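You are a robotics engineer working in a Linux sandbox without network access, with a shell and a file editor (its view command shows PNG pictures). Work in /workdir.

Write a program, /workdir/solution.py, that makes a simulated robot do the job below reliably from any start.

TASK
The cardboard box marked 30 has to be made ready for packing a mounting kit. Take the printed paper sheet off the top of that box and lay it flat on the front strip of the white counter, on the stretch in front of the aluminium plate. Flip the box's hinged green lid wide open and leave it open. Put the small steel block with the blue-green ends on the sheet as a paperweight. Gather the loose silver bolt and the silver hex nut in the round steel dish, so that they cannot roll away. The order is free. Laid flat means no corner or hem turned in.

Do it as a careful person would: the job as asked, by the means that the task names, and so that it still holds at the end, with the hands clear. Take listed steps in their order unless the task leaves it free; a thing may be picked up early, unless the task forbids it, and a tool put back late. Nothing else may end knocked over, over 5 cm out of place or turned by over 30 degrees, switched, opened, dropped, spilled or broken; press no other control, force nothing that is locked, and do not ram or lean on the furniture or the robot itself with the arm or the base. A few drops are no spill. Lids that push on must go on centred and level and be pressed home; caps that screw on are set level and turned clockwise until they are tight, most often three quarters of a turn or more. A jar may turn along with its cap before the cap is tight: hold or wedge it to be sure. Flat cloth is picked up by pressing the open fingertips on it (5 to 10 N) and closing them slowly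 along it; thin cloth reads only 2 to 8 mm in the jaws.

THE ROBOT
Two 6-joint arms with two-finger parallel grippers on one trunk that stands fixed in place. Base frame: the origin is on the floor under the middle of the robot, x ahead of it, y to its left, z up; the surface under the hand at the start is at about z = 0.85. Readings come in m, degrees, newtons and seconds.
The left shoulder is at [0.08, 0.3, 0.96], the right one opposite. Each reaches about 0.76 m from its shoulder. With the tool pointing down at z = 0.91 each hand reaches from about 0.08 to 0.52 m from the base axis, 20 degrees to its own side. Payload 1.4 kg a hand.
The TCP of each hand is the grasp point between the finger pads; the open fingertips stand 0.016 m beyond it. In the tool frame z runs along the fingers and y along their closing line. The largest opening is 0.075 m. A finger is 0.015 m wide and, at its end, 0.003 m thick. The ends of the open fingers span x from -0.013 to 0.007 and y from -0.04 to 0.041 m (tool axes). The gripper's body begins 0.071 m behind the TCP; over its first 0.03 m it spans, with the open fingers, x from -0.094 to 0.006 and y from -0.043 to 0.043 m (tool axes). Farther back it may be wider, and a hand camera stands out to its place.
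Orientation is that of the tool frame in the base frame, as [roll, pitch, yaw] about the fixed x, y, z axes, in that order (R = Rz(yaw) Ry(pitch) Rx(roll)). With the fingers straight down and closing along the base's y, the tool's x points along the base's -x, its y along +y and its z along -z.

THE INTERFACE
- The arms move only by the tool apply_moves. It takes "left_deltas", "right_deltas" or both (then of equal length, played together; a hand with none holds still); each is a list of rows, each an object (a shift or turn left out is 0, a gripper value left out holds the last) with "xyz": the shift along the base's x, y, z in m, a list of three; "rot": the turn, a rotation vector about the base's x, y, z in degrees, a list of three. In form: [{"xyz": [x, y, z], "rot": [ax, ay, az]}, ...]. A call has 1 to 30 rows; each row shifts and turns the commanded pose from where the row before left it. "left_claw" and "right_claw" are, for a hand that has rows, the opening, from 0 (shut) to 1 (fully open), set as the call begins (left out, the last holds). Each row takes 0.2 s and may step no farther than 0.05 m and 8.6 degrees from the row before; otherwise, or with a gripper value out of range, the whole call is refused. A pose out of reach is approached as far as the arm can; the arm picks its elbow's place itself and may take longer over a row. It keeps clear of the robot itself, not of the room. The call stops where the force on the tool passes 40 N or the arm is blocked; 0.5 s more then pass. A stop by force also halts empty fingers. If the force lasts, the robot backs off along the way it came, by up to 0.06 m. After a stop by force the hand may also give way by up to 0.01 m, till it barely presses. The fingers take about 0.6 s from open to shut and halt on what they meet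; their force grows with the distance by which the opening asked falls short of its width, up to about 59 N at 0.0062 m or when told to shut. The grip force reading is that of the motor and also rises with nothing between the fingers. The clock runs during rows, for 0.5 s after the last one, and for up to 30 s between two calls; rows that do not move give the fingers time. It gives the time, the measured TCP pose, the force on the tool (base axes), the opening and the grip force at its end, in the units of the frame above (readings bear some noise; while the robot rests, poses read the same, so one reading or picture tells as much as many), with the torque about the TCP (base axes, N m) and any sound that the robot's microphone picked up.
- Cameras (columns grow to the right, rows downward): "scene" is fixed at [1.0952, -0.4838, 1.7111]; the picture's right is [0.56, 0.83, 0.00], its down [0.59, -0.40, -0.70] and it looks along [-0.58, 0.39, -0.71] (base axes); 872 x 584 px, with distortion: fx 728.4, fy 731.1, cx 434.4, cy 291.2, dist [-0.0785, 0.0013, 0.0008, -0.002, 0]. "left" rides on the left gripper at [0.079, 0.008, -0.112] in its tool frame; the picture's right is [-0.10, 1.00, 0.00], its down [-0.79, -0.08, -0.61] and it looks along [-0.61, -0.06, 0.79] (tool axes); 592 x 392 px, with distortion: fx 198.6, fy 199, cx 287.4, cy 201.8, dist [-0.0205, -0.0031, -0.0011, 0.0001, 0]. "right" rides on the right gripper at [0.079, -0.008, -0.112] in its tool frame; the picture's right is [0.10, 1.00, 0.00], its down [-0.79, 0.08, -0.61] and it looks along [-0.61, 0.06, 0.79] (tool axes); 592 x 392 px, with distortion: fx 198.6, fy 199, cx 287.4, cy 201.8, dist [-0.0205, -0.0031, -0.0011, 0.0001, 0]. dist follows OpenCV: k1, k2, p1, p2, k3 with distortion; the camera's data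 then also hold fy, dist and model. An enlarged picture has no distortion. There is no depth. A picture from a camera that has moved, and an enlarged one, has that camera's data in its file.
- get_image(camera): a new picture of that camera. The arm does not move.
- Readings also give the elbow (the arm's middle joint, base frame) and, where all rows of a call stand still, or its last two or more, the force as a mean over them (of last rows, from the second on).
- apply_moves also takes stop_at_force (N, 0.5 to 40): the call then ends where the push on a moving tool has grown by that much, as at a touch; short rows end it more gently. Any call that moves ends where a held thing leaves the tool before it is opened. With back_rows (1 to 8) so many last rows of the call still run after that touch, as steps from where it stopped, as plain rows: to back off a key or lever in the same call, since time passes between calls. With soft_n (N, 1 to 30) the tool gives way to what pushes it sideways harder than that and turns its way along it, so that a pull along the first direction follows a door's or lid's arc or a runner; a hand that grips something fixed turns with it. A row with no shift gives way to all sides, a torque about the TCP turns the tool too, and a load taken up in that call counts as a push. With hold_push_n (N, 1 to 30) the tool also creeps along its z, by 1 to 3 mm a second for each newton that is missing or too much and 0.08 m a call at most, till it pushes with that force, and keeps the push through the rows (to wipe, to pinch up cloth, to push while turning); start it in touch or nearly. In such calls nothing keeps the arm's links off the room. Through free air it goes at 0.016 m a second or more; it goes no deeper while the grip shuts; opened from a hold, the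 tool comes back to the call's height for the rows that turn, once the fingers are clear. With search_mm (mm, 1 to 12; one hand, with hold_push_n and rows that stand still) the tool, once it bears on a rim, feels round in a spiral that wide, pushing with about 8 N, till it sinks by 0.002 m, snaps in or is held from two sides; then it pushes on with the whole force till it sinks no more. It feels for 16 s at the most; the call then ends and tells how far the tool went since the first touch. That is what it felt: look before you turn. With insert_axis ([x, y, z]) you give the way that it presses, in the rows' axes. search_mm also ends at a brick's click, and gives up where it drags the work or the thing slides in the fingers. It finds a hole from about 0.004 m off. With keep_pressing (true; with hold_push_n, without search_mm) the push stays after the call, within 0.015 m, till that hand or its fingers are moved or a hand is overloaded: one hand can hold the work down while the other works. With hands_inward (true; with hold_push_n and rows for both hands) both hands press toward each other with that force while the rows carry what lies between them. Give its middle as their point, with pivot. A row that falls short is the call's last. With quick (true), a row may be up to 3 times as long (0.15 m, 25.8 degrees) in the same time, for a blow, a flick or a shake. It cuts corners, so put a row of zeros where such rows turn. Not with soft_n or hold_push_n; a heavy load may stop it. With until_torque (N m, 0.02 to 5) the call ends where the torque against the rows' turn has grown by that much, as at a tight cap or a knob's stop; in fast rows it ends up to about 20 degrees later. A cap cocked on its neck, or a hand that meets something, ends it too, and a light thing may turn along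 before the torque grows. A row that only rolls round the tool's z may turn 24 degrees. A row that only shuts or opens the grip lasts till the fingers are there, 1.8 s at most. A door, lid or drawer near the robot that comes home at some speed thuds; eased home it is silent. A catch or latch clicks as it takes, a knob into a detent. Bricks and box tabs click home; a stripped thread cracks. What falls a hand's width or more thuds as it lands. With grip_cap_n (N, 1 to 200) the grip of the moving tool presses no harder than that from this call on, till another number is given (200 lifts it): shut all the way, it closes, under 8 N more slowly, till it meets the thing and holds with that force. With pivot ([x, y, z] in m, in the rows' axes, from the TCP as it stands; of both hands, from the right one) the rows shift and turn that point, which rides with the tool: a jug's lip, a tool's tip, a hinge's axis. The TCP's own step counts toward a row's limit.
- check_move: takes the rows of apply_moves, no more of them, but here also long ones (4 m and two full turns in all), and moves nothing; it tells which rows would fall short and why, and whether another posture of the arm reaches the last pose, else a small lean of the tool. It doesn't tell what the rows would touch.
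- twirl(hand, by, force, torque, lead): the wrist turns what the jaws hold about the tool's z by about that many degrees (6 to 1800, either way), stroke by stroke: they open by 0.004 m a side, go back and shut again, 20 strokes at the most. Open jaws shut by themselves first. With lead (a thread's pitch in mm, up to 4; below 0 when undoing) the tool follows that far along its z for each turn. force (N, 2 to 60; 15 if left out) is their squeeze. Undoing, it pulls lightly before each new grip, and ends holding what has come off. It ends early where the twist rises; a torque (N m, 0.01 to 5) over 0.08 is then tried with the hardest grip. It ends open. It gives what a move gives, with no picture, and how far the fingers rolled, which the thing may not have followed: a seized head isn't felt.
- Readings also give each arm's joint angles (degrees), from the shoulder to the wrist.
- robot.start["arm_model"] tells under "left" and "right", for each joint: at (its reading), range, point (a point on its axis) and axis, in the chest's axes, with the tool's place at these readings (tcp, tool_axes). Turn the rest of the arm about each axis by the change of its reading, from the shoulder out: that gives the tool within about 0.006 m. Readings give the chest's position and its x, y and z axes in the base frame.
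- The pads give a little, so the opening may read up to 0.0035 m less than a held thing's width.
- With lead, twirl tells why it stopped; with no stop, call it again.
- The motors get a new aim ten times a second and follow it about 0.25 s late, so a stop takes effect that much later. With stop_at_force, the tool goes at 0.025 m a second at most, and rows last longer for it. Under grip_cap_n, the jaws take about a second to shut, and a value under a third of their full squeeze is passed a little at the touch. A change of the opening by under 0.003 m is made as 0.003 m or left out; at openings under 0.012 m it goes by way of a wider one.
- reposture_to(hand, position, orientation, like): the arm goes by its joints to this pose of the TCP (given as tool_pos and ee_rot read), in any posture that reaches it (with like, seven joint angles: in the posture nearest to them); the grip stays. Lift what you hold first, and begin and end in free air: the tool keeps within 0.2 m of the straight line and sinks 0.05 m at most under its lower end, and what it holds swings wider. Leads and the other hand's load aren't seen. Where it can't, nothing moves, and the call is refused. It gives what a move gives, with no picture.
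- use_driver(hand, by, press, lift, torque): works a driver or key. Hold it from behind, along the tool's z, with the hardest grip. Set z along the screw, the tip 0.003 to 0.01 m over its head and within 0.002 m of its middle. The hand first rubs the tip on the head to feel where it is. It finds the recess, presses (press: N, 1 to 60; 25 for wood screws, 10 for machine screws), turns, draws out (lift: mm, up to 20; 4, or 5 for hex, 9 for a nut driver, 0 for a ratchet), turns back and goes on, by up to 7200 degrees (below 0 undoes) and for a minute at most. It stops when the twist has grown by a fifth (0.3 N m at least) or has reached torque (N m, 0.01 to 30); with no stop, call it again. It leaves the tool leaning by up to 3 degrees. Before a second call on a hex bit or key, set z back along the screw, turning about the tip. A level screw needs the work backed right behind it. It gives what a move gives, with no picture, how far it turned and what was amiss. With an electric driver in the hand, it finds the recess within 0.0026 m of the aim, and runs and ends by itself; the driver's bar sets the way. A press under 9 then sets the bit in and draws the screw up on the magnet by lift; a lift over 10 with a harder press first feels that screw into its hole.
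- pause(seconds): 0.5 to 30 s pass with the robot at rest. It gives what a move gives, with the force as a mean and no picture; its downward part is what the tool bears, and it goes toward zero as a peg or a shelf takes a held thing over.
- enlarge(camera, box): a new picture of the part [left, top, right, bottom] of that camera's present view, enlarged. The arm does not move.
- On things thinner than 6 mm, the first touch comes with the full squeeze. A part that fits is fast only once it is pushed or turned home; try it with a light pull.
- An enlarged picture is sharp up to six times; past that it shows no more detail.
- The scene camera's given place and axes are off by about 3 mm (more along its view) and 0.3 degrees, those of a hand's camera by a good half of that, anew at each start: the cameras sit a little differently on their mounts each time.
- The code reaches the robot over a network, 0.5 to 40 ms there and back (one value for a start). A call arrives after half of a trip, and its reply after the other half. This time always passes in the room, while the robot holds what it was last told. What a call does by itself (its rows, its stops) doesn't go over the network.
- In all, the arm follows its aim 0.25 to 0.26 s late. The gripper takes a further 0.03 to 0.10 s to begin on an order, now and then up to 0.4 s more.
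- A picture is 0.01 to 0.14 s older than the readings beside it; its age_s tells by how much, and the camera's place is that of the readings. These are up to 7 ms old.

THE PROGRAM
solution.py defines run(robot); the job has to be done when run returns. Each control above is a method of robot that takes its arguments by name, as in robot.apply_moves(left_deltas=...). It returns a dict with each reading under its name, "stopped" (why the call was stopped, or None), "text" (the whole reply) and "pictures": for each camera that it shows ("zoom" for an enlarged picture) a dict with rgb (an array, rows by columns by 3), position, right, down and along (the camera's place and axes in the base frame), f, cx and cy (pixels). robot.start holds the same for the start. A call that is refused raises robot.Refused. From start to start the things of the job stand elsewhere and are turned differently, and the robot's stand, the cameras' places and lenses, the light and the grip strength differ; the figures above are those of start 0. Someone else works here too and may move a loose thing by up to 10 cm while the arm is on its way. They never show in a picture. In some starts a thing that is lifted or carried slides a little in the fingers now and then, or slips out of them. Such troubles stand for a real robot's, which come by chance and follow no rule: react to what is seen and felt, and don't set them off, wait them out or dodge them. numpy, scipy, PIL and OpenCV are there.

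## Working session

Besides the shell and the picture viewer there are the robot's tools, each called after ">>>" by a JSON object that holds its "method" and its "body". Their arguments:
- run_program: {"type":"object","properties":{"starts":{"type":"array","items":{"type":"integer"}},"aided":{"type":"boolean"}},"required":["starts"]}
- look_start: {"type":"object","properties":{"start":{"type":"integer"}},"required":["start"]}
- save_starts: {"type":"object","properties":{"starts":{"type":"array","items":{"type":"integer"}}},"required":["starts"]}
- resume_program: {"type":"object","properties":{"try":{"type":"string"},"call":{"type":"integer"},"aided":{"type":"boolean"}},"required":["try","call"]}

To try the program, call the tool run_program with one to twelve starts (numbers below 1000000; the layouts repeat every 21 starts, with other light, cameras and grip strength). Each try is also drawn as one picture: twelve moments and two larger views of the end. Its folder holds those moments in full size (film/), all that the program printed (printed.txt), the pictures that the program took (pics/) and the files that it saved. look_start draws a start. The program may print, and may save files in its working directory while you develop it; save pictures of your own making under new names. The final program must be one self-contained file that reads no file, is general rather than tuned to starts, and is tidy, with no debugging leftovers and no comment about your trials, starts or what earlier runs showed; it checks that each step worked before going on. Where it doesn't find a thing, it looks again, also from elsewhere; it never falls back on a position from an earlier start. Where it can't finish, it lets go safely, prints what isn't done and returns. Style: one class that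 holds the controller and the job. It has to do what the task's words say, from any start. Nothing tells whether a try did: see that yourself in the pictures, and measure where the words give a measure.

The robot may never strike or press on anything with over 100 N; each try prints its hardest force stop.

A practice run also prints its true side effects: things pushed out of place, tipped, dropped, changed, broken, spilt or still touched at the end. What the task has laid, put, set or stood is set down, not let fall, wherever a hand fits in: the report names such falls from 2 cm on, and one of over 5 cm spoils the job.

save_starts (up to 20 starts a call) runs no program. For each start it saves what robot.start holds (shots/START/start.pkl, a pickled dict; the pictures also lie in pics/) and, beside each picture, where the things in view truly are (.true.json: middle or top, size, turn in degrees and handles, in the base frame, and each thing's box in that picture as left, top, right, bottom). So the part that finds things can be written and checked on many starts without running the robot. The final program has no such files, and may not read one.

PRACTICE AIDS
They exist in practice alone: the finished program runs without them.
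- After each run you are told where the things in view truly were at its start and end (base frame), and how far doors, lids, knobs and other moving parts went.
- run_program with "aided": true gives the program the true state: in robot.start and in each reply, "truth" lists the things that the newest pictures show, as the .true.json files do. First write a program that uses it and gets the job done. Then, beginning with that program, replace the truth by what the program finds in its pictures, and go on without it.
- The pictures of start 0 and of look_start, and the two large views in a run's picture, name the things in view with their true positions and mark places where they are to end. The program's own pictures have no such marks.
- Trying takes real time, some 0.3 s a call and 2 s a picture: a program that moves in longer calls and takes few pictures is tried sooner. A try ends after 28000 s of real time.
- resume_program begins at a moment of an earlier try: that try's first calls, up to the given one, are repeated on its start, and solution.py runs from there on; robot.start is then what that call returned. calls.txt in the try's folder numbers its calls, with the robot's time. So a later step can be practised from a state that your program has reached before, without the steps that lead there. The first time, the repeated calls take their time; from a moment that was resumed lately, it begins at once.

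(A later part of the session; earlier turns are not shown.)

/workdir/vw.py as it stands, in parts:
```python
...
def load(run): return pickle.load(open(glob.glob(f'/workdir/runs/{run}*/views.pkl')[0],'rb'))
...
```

```bash
cd /workdir
cat vw.py; cat > t_up.py <<'EOF'
import glob,pickle,cv2,numpy as np,sys
out=[]
for d in sorted(glob.glob('runs/0[3-9]*/views.pkl')):
    try: V=pickle.load(open(d,'rb'))
    except Exception as e: continue
    for v in V:
        t=v['truth'].get('block')
        if v.get('kind')=='block' and t and v['search']<0.08 and np.linalg.norm(np.array(t['centre'][:2])-v['centre'][:2])<v['search']+0.012:
            s=v['truth'].get('sheet'); on=bool(s and s['centre'][2]<0.86 and np.linalg.norm(np.subtract(s['centre'],t['centre']))<0.07)
            v=dict(v); v.update(run=d.split('/')[1],on=on,tilt=t.get('tilt',0)); out.append(v)
pickle.dump(out,open('tmp/block_views.pkl','wb'))
from collections import Counter
print(Counter((v['camera']=='scene',v['on'],v['tilt']>20) for v in out)); print([(v['run'],v['n'],v['camera'],v['tilt']) for v in out if v['tilt']>20])
EOF
python3 t_up.py; ls -la tmp/block_views.pkl; for r in 059_start157 066_start145 049_start126 041_start102; do echo $r; grep "glimpse.*block" runs/$r/log.txt | tail -14 | cut -c1-150 | head -9; done
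```

```text
import pickle,glob,cv2,numpy as np,sys
from job import *
def load(run): return pickle.load(open(glob.glob(f'/workdir/runs/{run}*/views.pkl')[0],'rb'))
def rgb(v): return cv2.imdecode(v['jpg'],1)
def view(v):
    im=rgb(v); return develop(im,v['projection'],np.unpackbits(v['hidden'])[:im.shape[0]*im.shape[1]].reshape(im.shape[:2])>0)
def tile(ims,cols,w,out='/workdir/tmp/a.png'):
    ims=[cv2.resize(np.uint8(i if i.ndim==3 else np.dstack([i]*3)),(w,int(w*i.shape[0]/i.shape[1])),interpolation=cv2.INTER_AREA) for i in ims]
    h=max(i.shape[0] for i in ims); rows=(len(ims)+cols-1)//cols; M=np.zeros((rows*h,cols*w,3),np.uint8)
    for k,i in enumerate(ims): M[k//cols*h:k//cols*h+i.shape[0],k%cols*w:k%cols*w+w]=i
    cv2.imwrite(out,M[...,::-1])
def label(im,t): im=im.copy(); s=im.shape[1]/450; cv2.putText(im,str(t),(5,int(25*s)),0,.8*s,(255,0,0),max(1,int(2*s))); return im
if __name__=='__main__':
    ims=[]
    for a in sys.argv[3:]:
        run,ns=a.split(':'); V={v['n']:v for v in load(run)}
        ims+=[label(rgb(V[int(n)]),f'{run}#{n}') for n in ns.split(',')]
    tile(ims,int(sys.argv[1]),int(sys.argv[2]))
Counter({(True, False, False): 181, (False, False, False): 171, (True, True, False): 109, (True, True, True): 11, (False, True, False): 5, (False, True, True): 2})
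[('041_start102', 224, 'scene', 180), ('041_start102', 229, 'scene', 180), ('049_start126', 226, 'scene', 180), ('049_start126', 231, 'scene', 180), ('059_start157', 255, 'scene', 180), ('059_start157', 259, 'scene', 180), ('059_start157', 263, 'left', 180), ('059_start157', 271, 'scene', 180), ('059_start157', 275, 'scene', 180), ('059_start157', 279, 'left', 180), ('066_start145', 304, 'scene', 180), ('066_start145', 305, 'scene', 180), ('066_start145', 311, 'scene', 180)]
-rw-r--r-- 1 agent agent 249978135 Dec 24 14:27 tmp/block_views.pkl
059_start157
#257 glimpse scene block 0.19 0.21 [658 -237 850] 160 | true ('[496 100 860]', -146.0)
#258 glimpse scene block 0.19  | true ('[496 100 860]', -146.0)
#259 glimpse scene block 0.015 0.38 [495 95 850] 36 | true ('[496 100 860]', -146.0)
#260 glimpse scene block 0.015 0.25 [486 165 850] 92 | true ('[496 100 860]', -146.0)
#262 glimpse left block 0.13 0.49 [490 105 850] 32; 0.26 [632 84 850] 96; 0.24 [632 147 850] 88 | true ('[496 100 860]', -146.0)
#263 glimpse left block 0.015 0.58 [492 103 850] 32 | true ('[496 100 860]', -146.0)
#271 glimpse scene block 0.03 0.38 [495 96 850] 36 | true ('[496 100 860]', -146.0)
#272 glimpse scene block 0.19 0.27 [493 96 850] 36; 0.23 [488 163 850] 104 | true ('[496 100 860]', -146.0)
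#273 glimpse scene block 0.19 0.21 [658 -237 850] 160 | true ('[496 100 860]', -146.0)
066_start145
#115 glimpse scene block 0.19 0.58 [422 247 850] 60; 0.21 [665 487 850] 108 | true ('[419 254 859]', 62.0)
#116 glimpse scene block 0.015 0.73 [421 248 850] 64 | true ('[419 254 859]', 62.0)
#117 glimpse scene block 0.015 0.73 [421 248 850] 64 | true ('[419 254 859]', 62.0)
#211 glimpse scene block 0.03 0.72 [422 247 850] 64 | true ('[419 254 859]', 62.0)
#215 glimpse left block 0.04 0.82 [419 254 850] 60 | true ('[419 254 859]', 62.0)
#222 glimpse left block 0.03 0.82 [421 255 850] 60 | true ('[419 254 859]', 62.0)
#300 glimpse scene block 0.03 0.24 [443 46 855] 112 | true ('[463 -37 860]', 36.0)
#301 glimpse scene block 0.19 0.35 [465 -45 850] 36; 0.25 [441 27 850] 92 | true ('[463 -37 860]', 36.0)
#302 glimpse scene block 0.19 0.33 [459 -36 850] 20; 0.22 [605 -300 850] 160 | true ('[463 -37 860]', 36.0)
049_start126
#93 glimpse scene block 0.19 0.62 [424 289 850] 100 | true ('[428 288 859]', -81.0)
#94 glimpse scene block 0.19 0.23 [586 -192 850] 176 | true ('[428 288 859]', -81.0)
#95 glimpse scene block 0.19 0.61 [425 288 850] 96 | true ('[428 288 859]', -81.0)
#96 glimpse scene block 0.015 0.73 [426 289 850] 100 | true ('[428 288 859]', -81.0)
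#97 glimpse scene block 0.015 0.73 [425 289 850] 100 | true ('[428 288 859]', -81.0)
#190 glimpse scene block 0.03 0.73 [426 289 850] 100 | true ('[428 288 859]', -81.0)
#194 glimpse left block 0.04 0.70 [433 289 850] 100 | true ('[428 288 859]', -81.0)
#201 glimpse left block 0.03 0.72 [433 290 850] 100 | true ('[428 288 859]', -81.0)
#226 glimpse scene block 0.03 0.54 [430 17 855] 68; 0.32 [447 53 855] 64 | true ('[425 20 860]', -115.0)
041_start102
#99 glimpse scene block 0.19 0.58 [408 223 850] 156 | true ('[404 212 859]', -23.0)
#100 glimpse scene block 0.19  | true ('[404 212 859]', -23.0)
#101 glimpse scene block 0.19  | true ('[404 212 859]', -23.0)
#102 glimpse scene block 0.015 0.75 [408 223 850] 160 | true ('[404 212 859]', -23.0)
#190 glimpse scene block 0.03 0.74 [408 223 850] 160 | true ('[404 212 859]', -23.0)
#193 glimpse left block 0.04 0.75 [407 207 850] 160 | true ('[404 212 859]', -23.0)
#195 glimpse left block 0.04 0.77 [406 207 850] 160 | true ('[404 212 859]', -23.0)
#202 glimpse left block 0.03 0.70 [407 207 850] 160 | true ('[404 212 859]', -23.0)
#224 glimpse scene block 0.03 0.54 [495 68 855] 128; 0.34 [471 101 855] 128 | true ('[492 60 860]', 126.0)
```

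```bash
cd /workdir && cp job.py tmp/job_c9.py && sed -n 1,420p job.py
```

```text
"""Make the box marked 30 ready for packing: bolt and nut into the dish, sheet onto the counter,
lid wide open, block onto the sheet.

Poses are 4 x 4 matrices in the base frame, in metres; angles are in degrees. A thing's own x axis
points away from the robot when it stands square to it.
"""
from contextlib import suppress
from functools import partial
from types import SimpleNamespace

import cv2
import numpy as np
from scipy import ndimage
from scipy.spatial.transform import Rotation

HANDS = ("left", "right")
SIDE = {"left": 1, "right": -1}
MOTORS, ELBOW = [0, 1, 3, 4, 5, 6], 2
TRIES = (4, 2, 0)

AHEAD, LEFT, UP = np.eye(3)
FULL = 0.075
TIP = np.array([0.0, 0.0, 0.016])
PINCH = np.array([0.0, 0.0, 0.012])

COUNTER = 0.85
DISH_FLOOR, RIM = 0.864, 0.892
BOX_TOP = 0.917
BOX_DEPTH = 0.111
SHEET_DEPTH, SHEET_WIDTH = 0.107, 0.165
OVERHANG, BITE = 0.036, 0.02
CLEAR = 0.038
# The part of the counter's front strip before the plate: least and greatest x and y, from the box's first place.
STRETCH = np.array([[-0.365, -0.215], [-0.115, 0.1]])
AJAR, WIDE_OPEN = 25, 153
AWKWARD = 75


# ---------------------------------------------------------------------------------------- geometry

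def turn(axis, degrees):
    """Rotation matrices about an axis."""
    cross, angles = np.cross(np.eye(3), axis), np.radians(degrees)[..., None, None]
    return np.eye(3) + np.sin(angles) * cross + (1 - np.cos(angles)) * (cross @ cross)


def attitude(yaw, pitch, roll=0.0, lean=0.0):
    """Tool axes: fingers pitched from straight down toward the bearing yaw, leant sideways, and rolled."""
    return turn(UP, yaw) @ turn(AHEAD, lean) @ turn(-LEFT, pitch) @ np.diag([-1, 1, -1]) @ turn(UP, roll)


def frame(place=(0, 0, 0), axes=np.eye(3), anchor=(0, 0, 0)):
    """Poses with these axes whose own point anchor lies at place."""
    origin = place - axes @ anchor
    pose = np.zeros(origin.shape[:-1] + (4, 4))
    pose[..., :3, :3], pose[..., :3, 3], pose[..., 3, 3] = axes, origin, 1
    return pose


def moved(pose, shift=(0, 0, 0), spin=np.eye(3)):
    """Poses shifted along the base's axes and turned on the spot."""
    return frame(pose[..., :3, 3] + shift, spin @ pose[..., :3, :3])


def outside(pose, points):
    """Points of a pose's own frame, in the base frame."""
    return np.asarray(points) @ pose[:3, :3].T + pose[:3, 3]


def spread(poses, points):
    """The same points of many poses' own frames, in the base frame."""
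    return points @ np.swapaxes(poses[..., :3, :3], -1, -2) + poses[..., None, :3, 3]


def inside(pose, points):
    """Points of the base frame, in a pose's own frame."""
    return (np.asarray(points) - pose[:3, 3]) @ pose[:3, :3]


def heading(pose):
    return np.degrees(np.arctan2(pose[1, 0], pose[0, 0]))


def wrap(angles, period):
    """Angles brought as near to zero as whole periods allow."""
    return (angles + period / 2) % period - period / 2


def apart(pose, other):
    """The level distance between two poses."""
    return np.linalg.norm(pose[:2, 3] - other[:2, 3])


def lattice(*ranges):
    """All combinations of the given values, one to a row."""
    return np.stack(np.meshgrid(*ranges, indexing="ij"), -1).reshape(-1, len(ranges)).astype(float)


def fingers(opening):
    """Points on the two fingers, in the tool frame."""
    across, through, back = lattice(np.linspace(0, 1, 4), [0, 1], [0, 0.1, 0.25, 0.5, 0.75, 1]).T
    finger = np.column_stack([0.005 - across * (0.011 + 0.083 * back ** 1.2),
                              opening / 2 + through * (0.003 + 0.02 * back), TIP[2] - 0.081 * back])
    return finger, finger * [1, -1, 1]


def standing(places, axes, opening):
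    """Tool poses that pinch at these places, with the lowest fingertip as high as they are."""
    lowest = ((np.vstack(fingers(opening)) - PINCH) @ axes[..., 2, :, None]).min(-2)
    return frame(places - lowest * UP, axes, PINCH)


CIRCLE = turn(UP, np.arange(0, 360, 15))[:, :, 0]
PALM = lattice(np.linspace(-0.094, 0.006, 5), np.linspace(-0.043, 0.043, 4), [-0.071, -0.1])
HAND_CAMERA = np.vstack([lattice([0.096], [-0.03, 0.03], [-0.099]), lattice([0.06, 0.11], [-0.03, 0.03], [-0.12])])
WRIST = np.vstack([0.042 * CIRCLE[::3] + [-0.044, 0, z] for z in (-0.14, -0.19)])
LINE_OF_SIGHT = np.linspace([0.079, 0, -0.112], PINCH, 10)


# ---------------------------------------------------------------------------- what things look like

def artwork(width, height, bars, discs=()):
    """Log brightness of a printed face, a pixel to the millimetre, from bars and discs of some darkness."""
    ink = np.zeros((4 * height, 4 * width), np.float32)
    for left, top, right, bottom, darkness in bars:
        ink[round(4 * top):round(4 * bottom), round(4 * left):round(4 * right)] = darkness
    for column, row, radius, darkness in discs:
        cv2.circle(ink, (round(4 * column), round(4 * row)), round(4 * radius), darkness, -1)
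    return np.log(1 - cv2.resize(ink, (width, height), interpolation=cv2.INTER_AREA))


SHEET_PRINT = artwork(165, 107, [
    (8.5, 8, 35.5, 13.5, .36), (38.5, 8, 52.5, 13.5, .36), (55.5, 8, 80.5, 13.5, .36), (83, 8, 106.5, 13.5, .36),
    (121.5, 9, 156.5, 13, .2), (8.5, 19.75, 157, 20.5, .7), (8.5, 91.5, 121, 95, .15),
    (13.25, 38.25, 77, 49.25, .7), (23.25, 49, 67.25, 67.75, .7), (13.75, 38.75, 76.5, 48.75, .08),
    (23.75, 48, 66.75, 67.25, .08), (34.25, 49.75, 56.25, 67.75, .7), (34.75, 50.25, 55.75, 68, 0),
    (37, 52.5, 53.5, 76, .65), (12, 75.75, 78, 76.5, .7), (11, 76.5, 77, 80, .1),
    (110, 28.5, 140, 32.5, .3), (110, 34, 143.5, 38, .3), (110, 46.5, 147, 50.5, .3),
    (110, 52.5, 144.5, 56.5, .3), (110, 65, 149, 69, .3), (110, 71, 155, 75, .3)],
    [(102.5, 33.2, 4.5, .55), (102.5, 51.5, 4.5, .55), (102.5, 69.7, 4.5, .55)])
FRONT_PRINT = artwork(168, 61, [
    (0, 0, 45.5, 61, .6), (45.5, 0, 47.5, 61, .2), (13.5, 9, 33.5, 16, .45), (9, 27, 37.5, 44.5, .15),
    (9, 30.5, 18, 41, .45), (22, 27, 24, 44.5, .6), (28, 30.5, 34, 41, .6), (56, 12.5, 93, 20.5, .27),
    (97, 12.5, 132, 20.5, .27), (55.5, 26.5, 132.5, 31, .12), (56, 45.5, 104.5, 51.5, .15),
    (121, 38, 161.5, 56.5, -.08), (123.5, 39, 157.5, 52, .25), (125, 52, 156, 55, .15)])
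LID_PRINT = artwork(180, 123, [(6, 6, 174, 117, .6), (45, 68, 135, 78, .35), (49, 88.5, 131, 93.5, .45)],
                    [(90, 38.5, 17, .15), (90, 38.5, 15.75, .6), (85.5, 38.5, 5, .25), (94.5, 38.5, 5, .25)])
BOX_FRONT = frame([-BOX_DEPTH / 2, 0, -0.0305], turn(LEFT, -90))

BARE, TEAL, PLAIN = 1, 2, 3
RING = np.roll(CIRCLE, 1, axis=1)
# The height of a part's middle; its convex pieces, of bare steel, blue-green, or so plain that they may look like the
# ground; the yaws in which it looks different; the score at which a find is sure; the width at which it is gripped,
# and the opening of the fingers round it.
PARTS = {
    "nut": SimpleNamespace(
        middle=0.004, pieces=[(BARE, np.vstack([0.0086 * CIRCLE + z * UP for z in (-0.004, 0.004)]))],
        yaws=[0], sure=0.56, width=0.017, opening=0.045),
    "bolt": SimpleNamespace(
        middle=0.007, pieces=[(BARE, np.vstack([0.005 * RING + [x, 0, 0.06 * x] for x in (-0.029, 0.022)])),
                              (BARE, np.vstack([0.009 * RING + [x, 0, 0.06 * x] for x in (0.022, 0.0285)])),
                              (PLAIN, 0.0095 * RING + [0.029, 0, 0.0017])],
        yaws=range(0, 360, 5), sure=0.54, width=0.010, opening=0.04),
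    "block": SimpleNamespace(
        middle=0.010, pieces=[(BARE, lattice([-0.0165, 0.0165], [-0.0235, 0.0235], [-0.002, 0.009])),
                              (TEAL, lattice([-0.0235, -0.0165], [-0.016, 0.016], [-0.009, 0.007])),
                              (TEAL, lattice([0.0165, 0.0235], [-0.016, 0.016], [-0.009, 0.007]))],
        yaws=range(0, 180, 4), sure=0.46, width=0.047, opening=FULL),
}
# Half the length, half the width and the height of what the hands have to keep clear of.
BULK = {"nut": (0.009, 0.009, 0.008), "bolt": (0.029, 0.008, 0.017), "block": (0.025, 0.024, 0.019),
        "box": (BOX_DEPTH / 2, 0.084, BOX_TOP - COUNTER)}
SHEET_CORNERS = lattice([-SHEET_DEPTH / 2, SHEET_DEPTH / 2], [-SHEET_WIDTH / 2, SHEET_WIDTH / 2], [0])
OUTLINES = {"box": lattice([-BOX_DEPTH / 2, BOX_DEPTH / 2], [-0.084, 0.084], [COUNTER - BOX_TOP, 0.002]),
            "dish": np.vstack([0.074 * CIRCLE, 0.066 * CIRCLE + (COUNTER - RIM) * UP])}


# ------------------------------------------------------------------------------------------- vision

def ranked(finds):
    """Pairs of a score and a pose, best first."""
    return sorted(finds, key=lambda each: -each[0])


def lens(picture):
    """The 3 x 4 projection of a picture."""
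    inner = [[picture["f"], 0, picture["cx"]], [0, picture["f"], picture["cy"]], [0, 0, 1]]
    axes = np.array([picture["right"], picture["down"], picture["along"]])
    return inner @ np.column_stack([axes, -axes @ picture["position"]])


def project(projection, points):
    spots = np.asarray(points) @ projection[:, :3].T + projection[:, 3]
    return spots[..., :2] / np.maximum(spots[..., 2:], 1e-3)


def develop(rgb, projection, hidden):
    """A view: brightness, sharp edges and tint of a picture, each blank where it is hidden."""
    rgb = rgb.astype(np.float32) + 10
    grey = np.log(rgb.mean(2))
    bright = grey >= np.percentile(grey, 70)
    relief = np.exp((grey - np.median(grey[bright])) / 2)
    relief = cv2.GaussianBlur(relief, (0, 0), 0.8) - cv2.GaussianBlur(relief, (0, 0), 4)
    steps = [250 * cv2.Sobel(relief, -1, *order) for order in ((1, 0), (0, 1))]
    floor = max(13, 4 * np.median(np.hypot(*steps)[bright]))
    edges = np.float32(cv2.Canny(*np.int16(steps), floor, 2 * floor, L2gradient=True) > 0)
    edges = np.minimum(1, 2.5 * cv2.GaussianBlur(edges, (0, 0), 0.7))
    tint = np.log(cv2.GaussianBlur(rgb, (0, 0), 1) / np.median(rgb[bright], 0))
    grey[hidden] = edges[hidden] = tint[hidden] = np.nan
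    return SimpleNamespace(grey=grey, edges=edges, tint=tint, projection=projection,
                           eye=-np.linalg.solve(projection[:, :3], projection[:, 3]))


def rectify(image, view, pose, shape, grain):
    """The x-y plane of a pose as a picture with x up and y to the left; NaN where it is not seen."""
    rows, columns = shape
    grid = grain * np.array([[0, -1, (rows - 1) / 2], [-1, 0, (columns - 1) / 2], [0, 0, 0], [0, 0, 1 / grain]])
    return cv2.warpPerspective(image, view.projection @ pose @ grid, (columns, rows),
                               flags=cv2.INTER_LINEAR | cv2.WARP_INVERSE_MAP, borderValue=[np.nan] * 3)


def peak(scores, pose, grain):
    """The highest score in a rectified map round a pose, and the pose at which it lies."""
    offset = (np.array(scores.shape) - 1) / 2 - np.unravel_index(scores.argmax(), scores.shape)
    return scores.max(), pose @ frame([*(grain * offset), 0])


def slopes(image, blur, cap=0.25):
    """Smoothed gradients, capped so that no single strong edge rules."""
    steps = np.dstack([cv2.Sobel(image, -1, *order, ksize=1) for order in ((1, 0), (0, 1))])
    steps = cv2.GaussianBlur(np.nan_to_num(steps, copy=False), (0, 0), blur)
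    return steps / np.sqrt(np.square(steps).sum(2, keepdims=True) + np.float32(cap / blur) ** 2)


def fit(view, art, placed, doubt, rounds, seed=0):
    """The score and parameters at which a print, in the pose placed(parameters), best matches a view."""
    random, doubt = np.random.default_rng(seed), np.array(doubt, float)
    mean, scatter = 0 * doubt, np.diag(doubt ** 2)

    def likeness(parameters):
        seen = slopes(rectify(view.grey, view, placed(parameters), art.shape, 0.001), blur)
        return np.vdot(seen, model) / np.sqrt(np.vdot(seen, seen) * np.vdot(model, model) + 1e-6)

    for blur in np.geomspace(5, 1.2, rounds):
        model = slopes(art, blur)
        tries = random.multivariate_normal(mean, scatter, 20 * len(doubt))
        scores = [likeness(each) - 0.002 * np.sum((each / doubt) ** 2) for each in tries]
        best = tries[np.argsort(scores)[-len(tries) // 6:]]
        scatter = 0.3 * scatter + 0.7 * (best - mean).T @ (best - mean) / len(best)
        mean = best.mean(0)
    return likeness(mean), mean


def spot_print(view, art, planes, radii, sway):
    """Score and pose of a print within radii of the origin of one of some planes, or by about a share sway off it."""
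    model = slopes(cv2.resize(art, None, fx=0.5, fy=0.5, interpolation=cv2.INTER_AREA), 1.5)
    shape, found = model.shape[:2] + 2 * np.int32(np.divide(radii, 0.002)), []
    for plane in planes:
        seen = slopes(rectify(view.grey, view, plane, shape, 0.002), 1.5) + np.float32(0.03)
        found.append(peak(cv2.matchTemplate(seen, model, cv2.TM_CCORR_NORMED), plane, 0.002))
    rough = ranked(found)[0][1]
    directions = np.column_stack([rough[:3, :2], rough[:3, 3] - view.eye])

    def placed(change):
        return moved(rough, directions @ change[:3], turn(UP, change[3]))

    score, change = fit(view, art, placed, [0.002, 0.002, sway, 2], 10)
    return score, placed(change)


def spot_top(view, art, centre, radius, sway):
    """Score and pose of a print that lies level near a centre."""
    score, pose = spot_print(view, art, frame(centre, turn(UP, np.arange(0, 360, 6))), radius, sway)
    return score, moved(pose, (centre[2] - pose[2, 3]) * UP)


def spot_front(view, centre, radius, sway):
    """Score and pose of the box near a centre, by the print on its front."""
    depths, yaws = lattice(np.arange(-radius, radius + 0.005, 0.01), range(-24, 25, 6)).T
    fronts = frame(centre + np.outer(depths, AHEAD), turn(UP, yaws)) @ BOX_FRONT
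    score, front = spot_print(view, FRONT_PRINT, fronts, (0.024, radius), sway)
    box = front @ np.linalg.inv(BOX_FRONT)
    return score, moved(box, (BOX_TOP - box[2, 3]) * UP)


def spot_rim(view, centre, radius, scales):
    """Score and pose of the dish's round rim near a centre; its size in the picture tells how far away it is."""
    level, span = frame([*centre[:2], RIM]), 2 * int(radius / 0.0015) + 121
    steps = slopes(rectify(view.grey, view, level, (span, span), 0.0015), 0.7, 0.06) @ [1, 1j]
    seen = np.float32(np.dstack([(steps ** 2).real, (steps ** 2).imag]))
    offsets, found = np.add.outer(1j * np.arange(-60, 61), np.arange(-60, 61)), []
    for scale in scales:
        ring = np.exp(2j * np.angle(offsets) - (np.abs(offsets) - 49 * scale) ** 2 / 2)
        model = np.float32(np.dstack([ring.real, ring.imag]) / np.abs(ring).sum())
        score, pose = peak(cv2.matchTemplate(seen, model, cv2.TM_CCORR), level, 0.0015)
        found.append((score, frame(view.eye + (pose[:3, 3] - view.eye) / scale)))
    return ranked(found)[0]


def twist_of(kind, angle):
    """How much of an angle by which a part is turned matters to the fingers."""
    return 0 if kind == "nut" else wrap(angle, 90 if kind == "block" else 360)


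def spot_part(view, kind, centre, radius, scales, expected=None):
    """Scores and poses, best first, of what has a part's shape and colours and lies on plain ground near a centre.

    With an expected heading, only finds that are turned much like that count, and their plain pieces need not show.
    """
    part, grain = PARTS[kind], 0.001 if radius < 0.1 else 0.0015
    yaws = [yaw for yaw in part.yaws if expected is None or abs(twist_of(kind, yaw - expected)) < 28]
    level = frame(centre + part.middle * UP)
    size = 2 * int((1.5 * BULK[kind][0] + 0.014) / grain) + 1
    span = 2 * int(radius / grain) + size
    edges = np.nan_to_num(rectify(view.edges, view, level, (2 * span, 2 * span), grain / 2)) > 0.4
    edges = cv2.morphologyEx(np.uint8(edges), cv2.MORPH_CLOSE, np.ones((round(0.007 / grain) | 1,) * 2))
    gaps = ndimage.label(1 - edges)[0]
    solid = edges | (np.bincount(gaps.ravel())[gaps] * (grain / 2) ** 2 < 4 * BULK[kind][0] * BULK[kind][1])
    tint = np.nan_to_num(rectify(view.tint, view, level, (span, span), grain))
    seen = np.dstack([cv2.resize(np.float32(solid), (span, span), interpolation=cv2.INTER_AREA),
                      np.clip((tint[..., 1:].min(2) - tint[..., 0] - 0.25) / 0.2, 0, 1)])

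    eye, tried, maps = view.eye - level[:3, 3], lattice(yaws, scales), []
    for yaw, scale in tried:
        pieces = [(look, scale * piece @ turn(UP, yaw).T - eye) for look, piece in part.pieces]
        drawn = np.zeros((size, size), np.uint8)
        for look, rays in sorted(pieces, key=lambda each: -np.linalg.norm(each[1].mean(0)[:2])):
            pixels = size // 2 - (eye - rays * eye[2] / rays[:, 2:])[:, 1::-1] / grain
            cv2.fillConvexPoly(drawn, cv2.convexHull(np.int32(8 * pixels + 0.5)), look, shift=3)
        away = grain * cv2.distanceTransform(np.uint8(drawn == 0), cv2.DIST_L2, 3)
        shown = drawn > 0 if expected is None else np.isin(drawn, (BARE, TEAL))
        whole, bare, teal, border = (area / max(area.sum(), 1) for area in (
            shown, drawn == BARE, drawn == TEAL, (away > grain) & (away < 0.008)))
        outline = 0.4 * whole - 0.35 * border if kind == "block" else whole - 1.5 * border
        model = np.dstack([outline, 0.7 * teal - 0.1 * bare - 2 * border])
        maps.append(cv2.matchTemplate(seen, np.float32(model), cv2.TM_CCORR))
    scores, choices = np.max(maps, 0), np.argmax(maps, 0)
    peaks = np.argwhere((scores == ndimage.maximum_filter(scores, size // 2)) & (scores > 0.2))
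    places = centre + grain * (len(scores) // 2 - peaks) @ [AHEAD, LEFT]
    return ranked(zip(scores[tuple(peaks.T)], frame(places, turn(UP, tried[choices[tuple(peaks.T)], 0]))))


def hinged(box, angle):
    """The lid's pose at an angle: origin on the hinge, free edge along -x, outer side along z."""
    return box @ frame([BOX_DEPTH / 2, 0, 0], turn(LEFT, angle))


def lid_angle(view, box):
    """How far the lid stands open, by where its green outside, its brown inside and its white flap show."""
    red, green, blue = np.moveaxis(view.tint, 2, 0)
    looks = (green - red > 0.2) & (green - blue > -0.03), red - blue > 0.1, (green > -0.4) & (np.abs(red - blue) < 0.1)
    votes = [np.where(np.isnan(red), 0, 2 * each - 1) for each in looks]

    def support(angle):
        lid, drawn = hinged(box, angle), np.zeros(red.shape, np.uint8)
        eye, flap = inside(lid, view.eye), min(0.02, BOX_DEPTH * np.radians(angle))
        for corners, colour in ((lattice([-BOX_DEPTH, 0], [-0.08, 0.08], [0]), 1 if eye[2] > 0 else 2),
                                (lattice([-BOX_DEPTH], [-0.08, 0.08], [-flap, 0]), 3 if eye[0] < -BOX_DEPTH else 2)):
            cv2.fillConvexPoly(drawn, cv2.convexHull(np.int32(project(view.projection, outside(lid, corners)))), colour)
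        return sum(each[drawn == colour].sum() for colour, each in enumerate(votes, 1))

    return max(range(0, 166, 3), key=support)


# ------------------------------------------------------------------------------------------ the job

class Job:
    """The controller and the job. A step that goes wrong raises RuntimeError and is begun afresh."""

    def __init__(self, robot):
        self.robot = robot
        self.now = dict(robot.start)
        self.error = {hand: np.eye(4) for hand in HANDS}
        self.aim = {hand: self.pose(hand) for hand in HANDS}
        self.opening = dict.fromkeys(HANDS, FULL)
        self.mount = {hand: lens(robot.start["pictures"][hand]) @ self.pose(hand) for hand in HANDS}
        self.busy = set(HANDS)
        self.held = {}
        self.things = {}
        self.blanks = {kind: [] for kind in PARTS}
        self.lost = set()
        self.lid = self.catches = self.acts = self.skew = 0
        self.bend = 55
        self.random = np.random.default_rng(0)
        self.bench = None

    # --- arms

    def reading(self, hand):
        axes = Rotation.from_euler("xyz", self.now[hand + "_ee_rot"], degrees=True).as_matrix()
        return frame(np.array(self.now[hand + "_tool_pos"]), axes)

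    def pose(self, hand):
        """Where the tool is: its reading, corrected by what has been seen and felt."""
        return moved(self.reading(hand), self.error[hand][:3, 3], self.error[hand][:3, :3])

    def correct(self, hand, shift, spin=np.eye(3)):
        self.error[hand] = moved(self.error[hand], shift, spin)
        self.aim[hand] = moved(self.aim[hand], shift, spin)

    def forward(self, hand, joints):
        """Tool poses and Jacobians for rows of joint angles."""
        model, chest = self.robot.start["arm_model"][hand], np.array(self.now["chest position"])
        spin, shift, points, axes = np.tile(np.eye(3), (len(joints), 1, 1)), 0, [], []
        for angles, motor in zip(joints.T, MOTORS):
            point, axis = model["point"][motor] + chest, np.array(model["axis"][motor])
            points.append(spin @ point + shift)
            axes.append(spin @ axis)
            spin = spin @ turn(axis, angles - model["at"][motor])
            shift = points[-1] - spin @ point
        place, points, axes = spin @ (model["tcp"] + chest) + shift, np.stack(points, 1), np.stack(axes, 1)
        jacobian = np.concatenate([np.cross(axes, place[:, None] - points), 0.2 * axes], 2).transpose(0, 2, 1)
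        return frame(place, spin @ Rotation.from_matrix(np.transpose(model["tool_axes"])).as_matrix()), jacobian

    def inverse(self, hand, poses):
        """Joint angles for rows of tool poses, and which of them are within easy reach."""
        limits = np.array(self.robot.start["arm_model"][hand]["range"])[MOTORS].T
        low, high = limits + [[5, 5, 30, 5, 10, 5], [-5, -5, -15, -5, -10, -5]]
        joints = np.tile([0.0, 30.0, 90.0, 20.0, 90.0, 0.0], (len(poses), 1))
        for _ in range(20):
```

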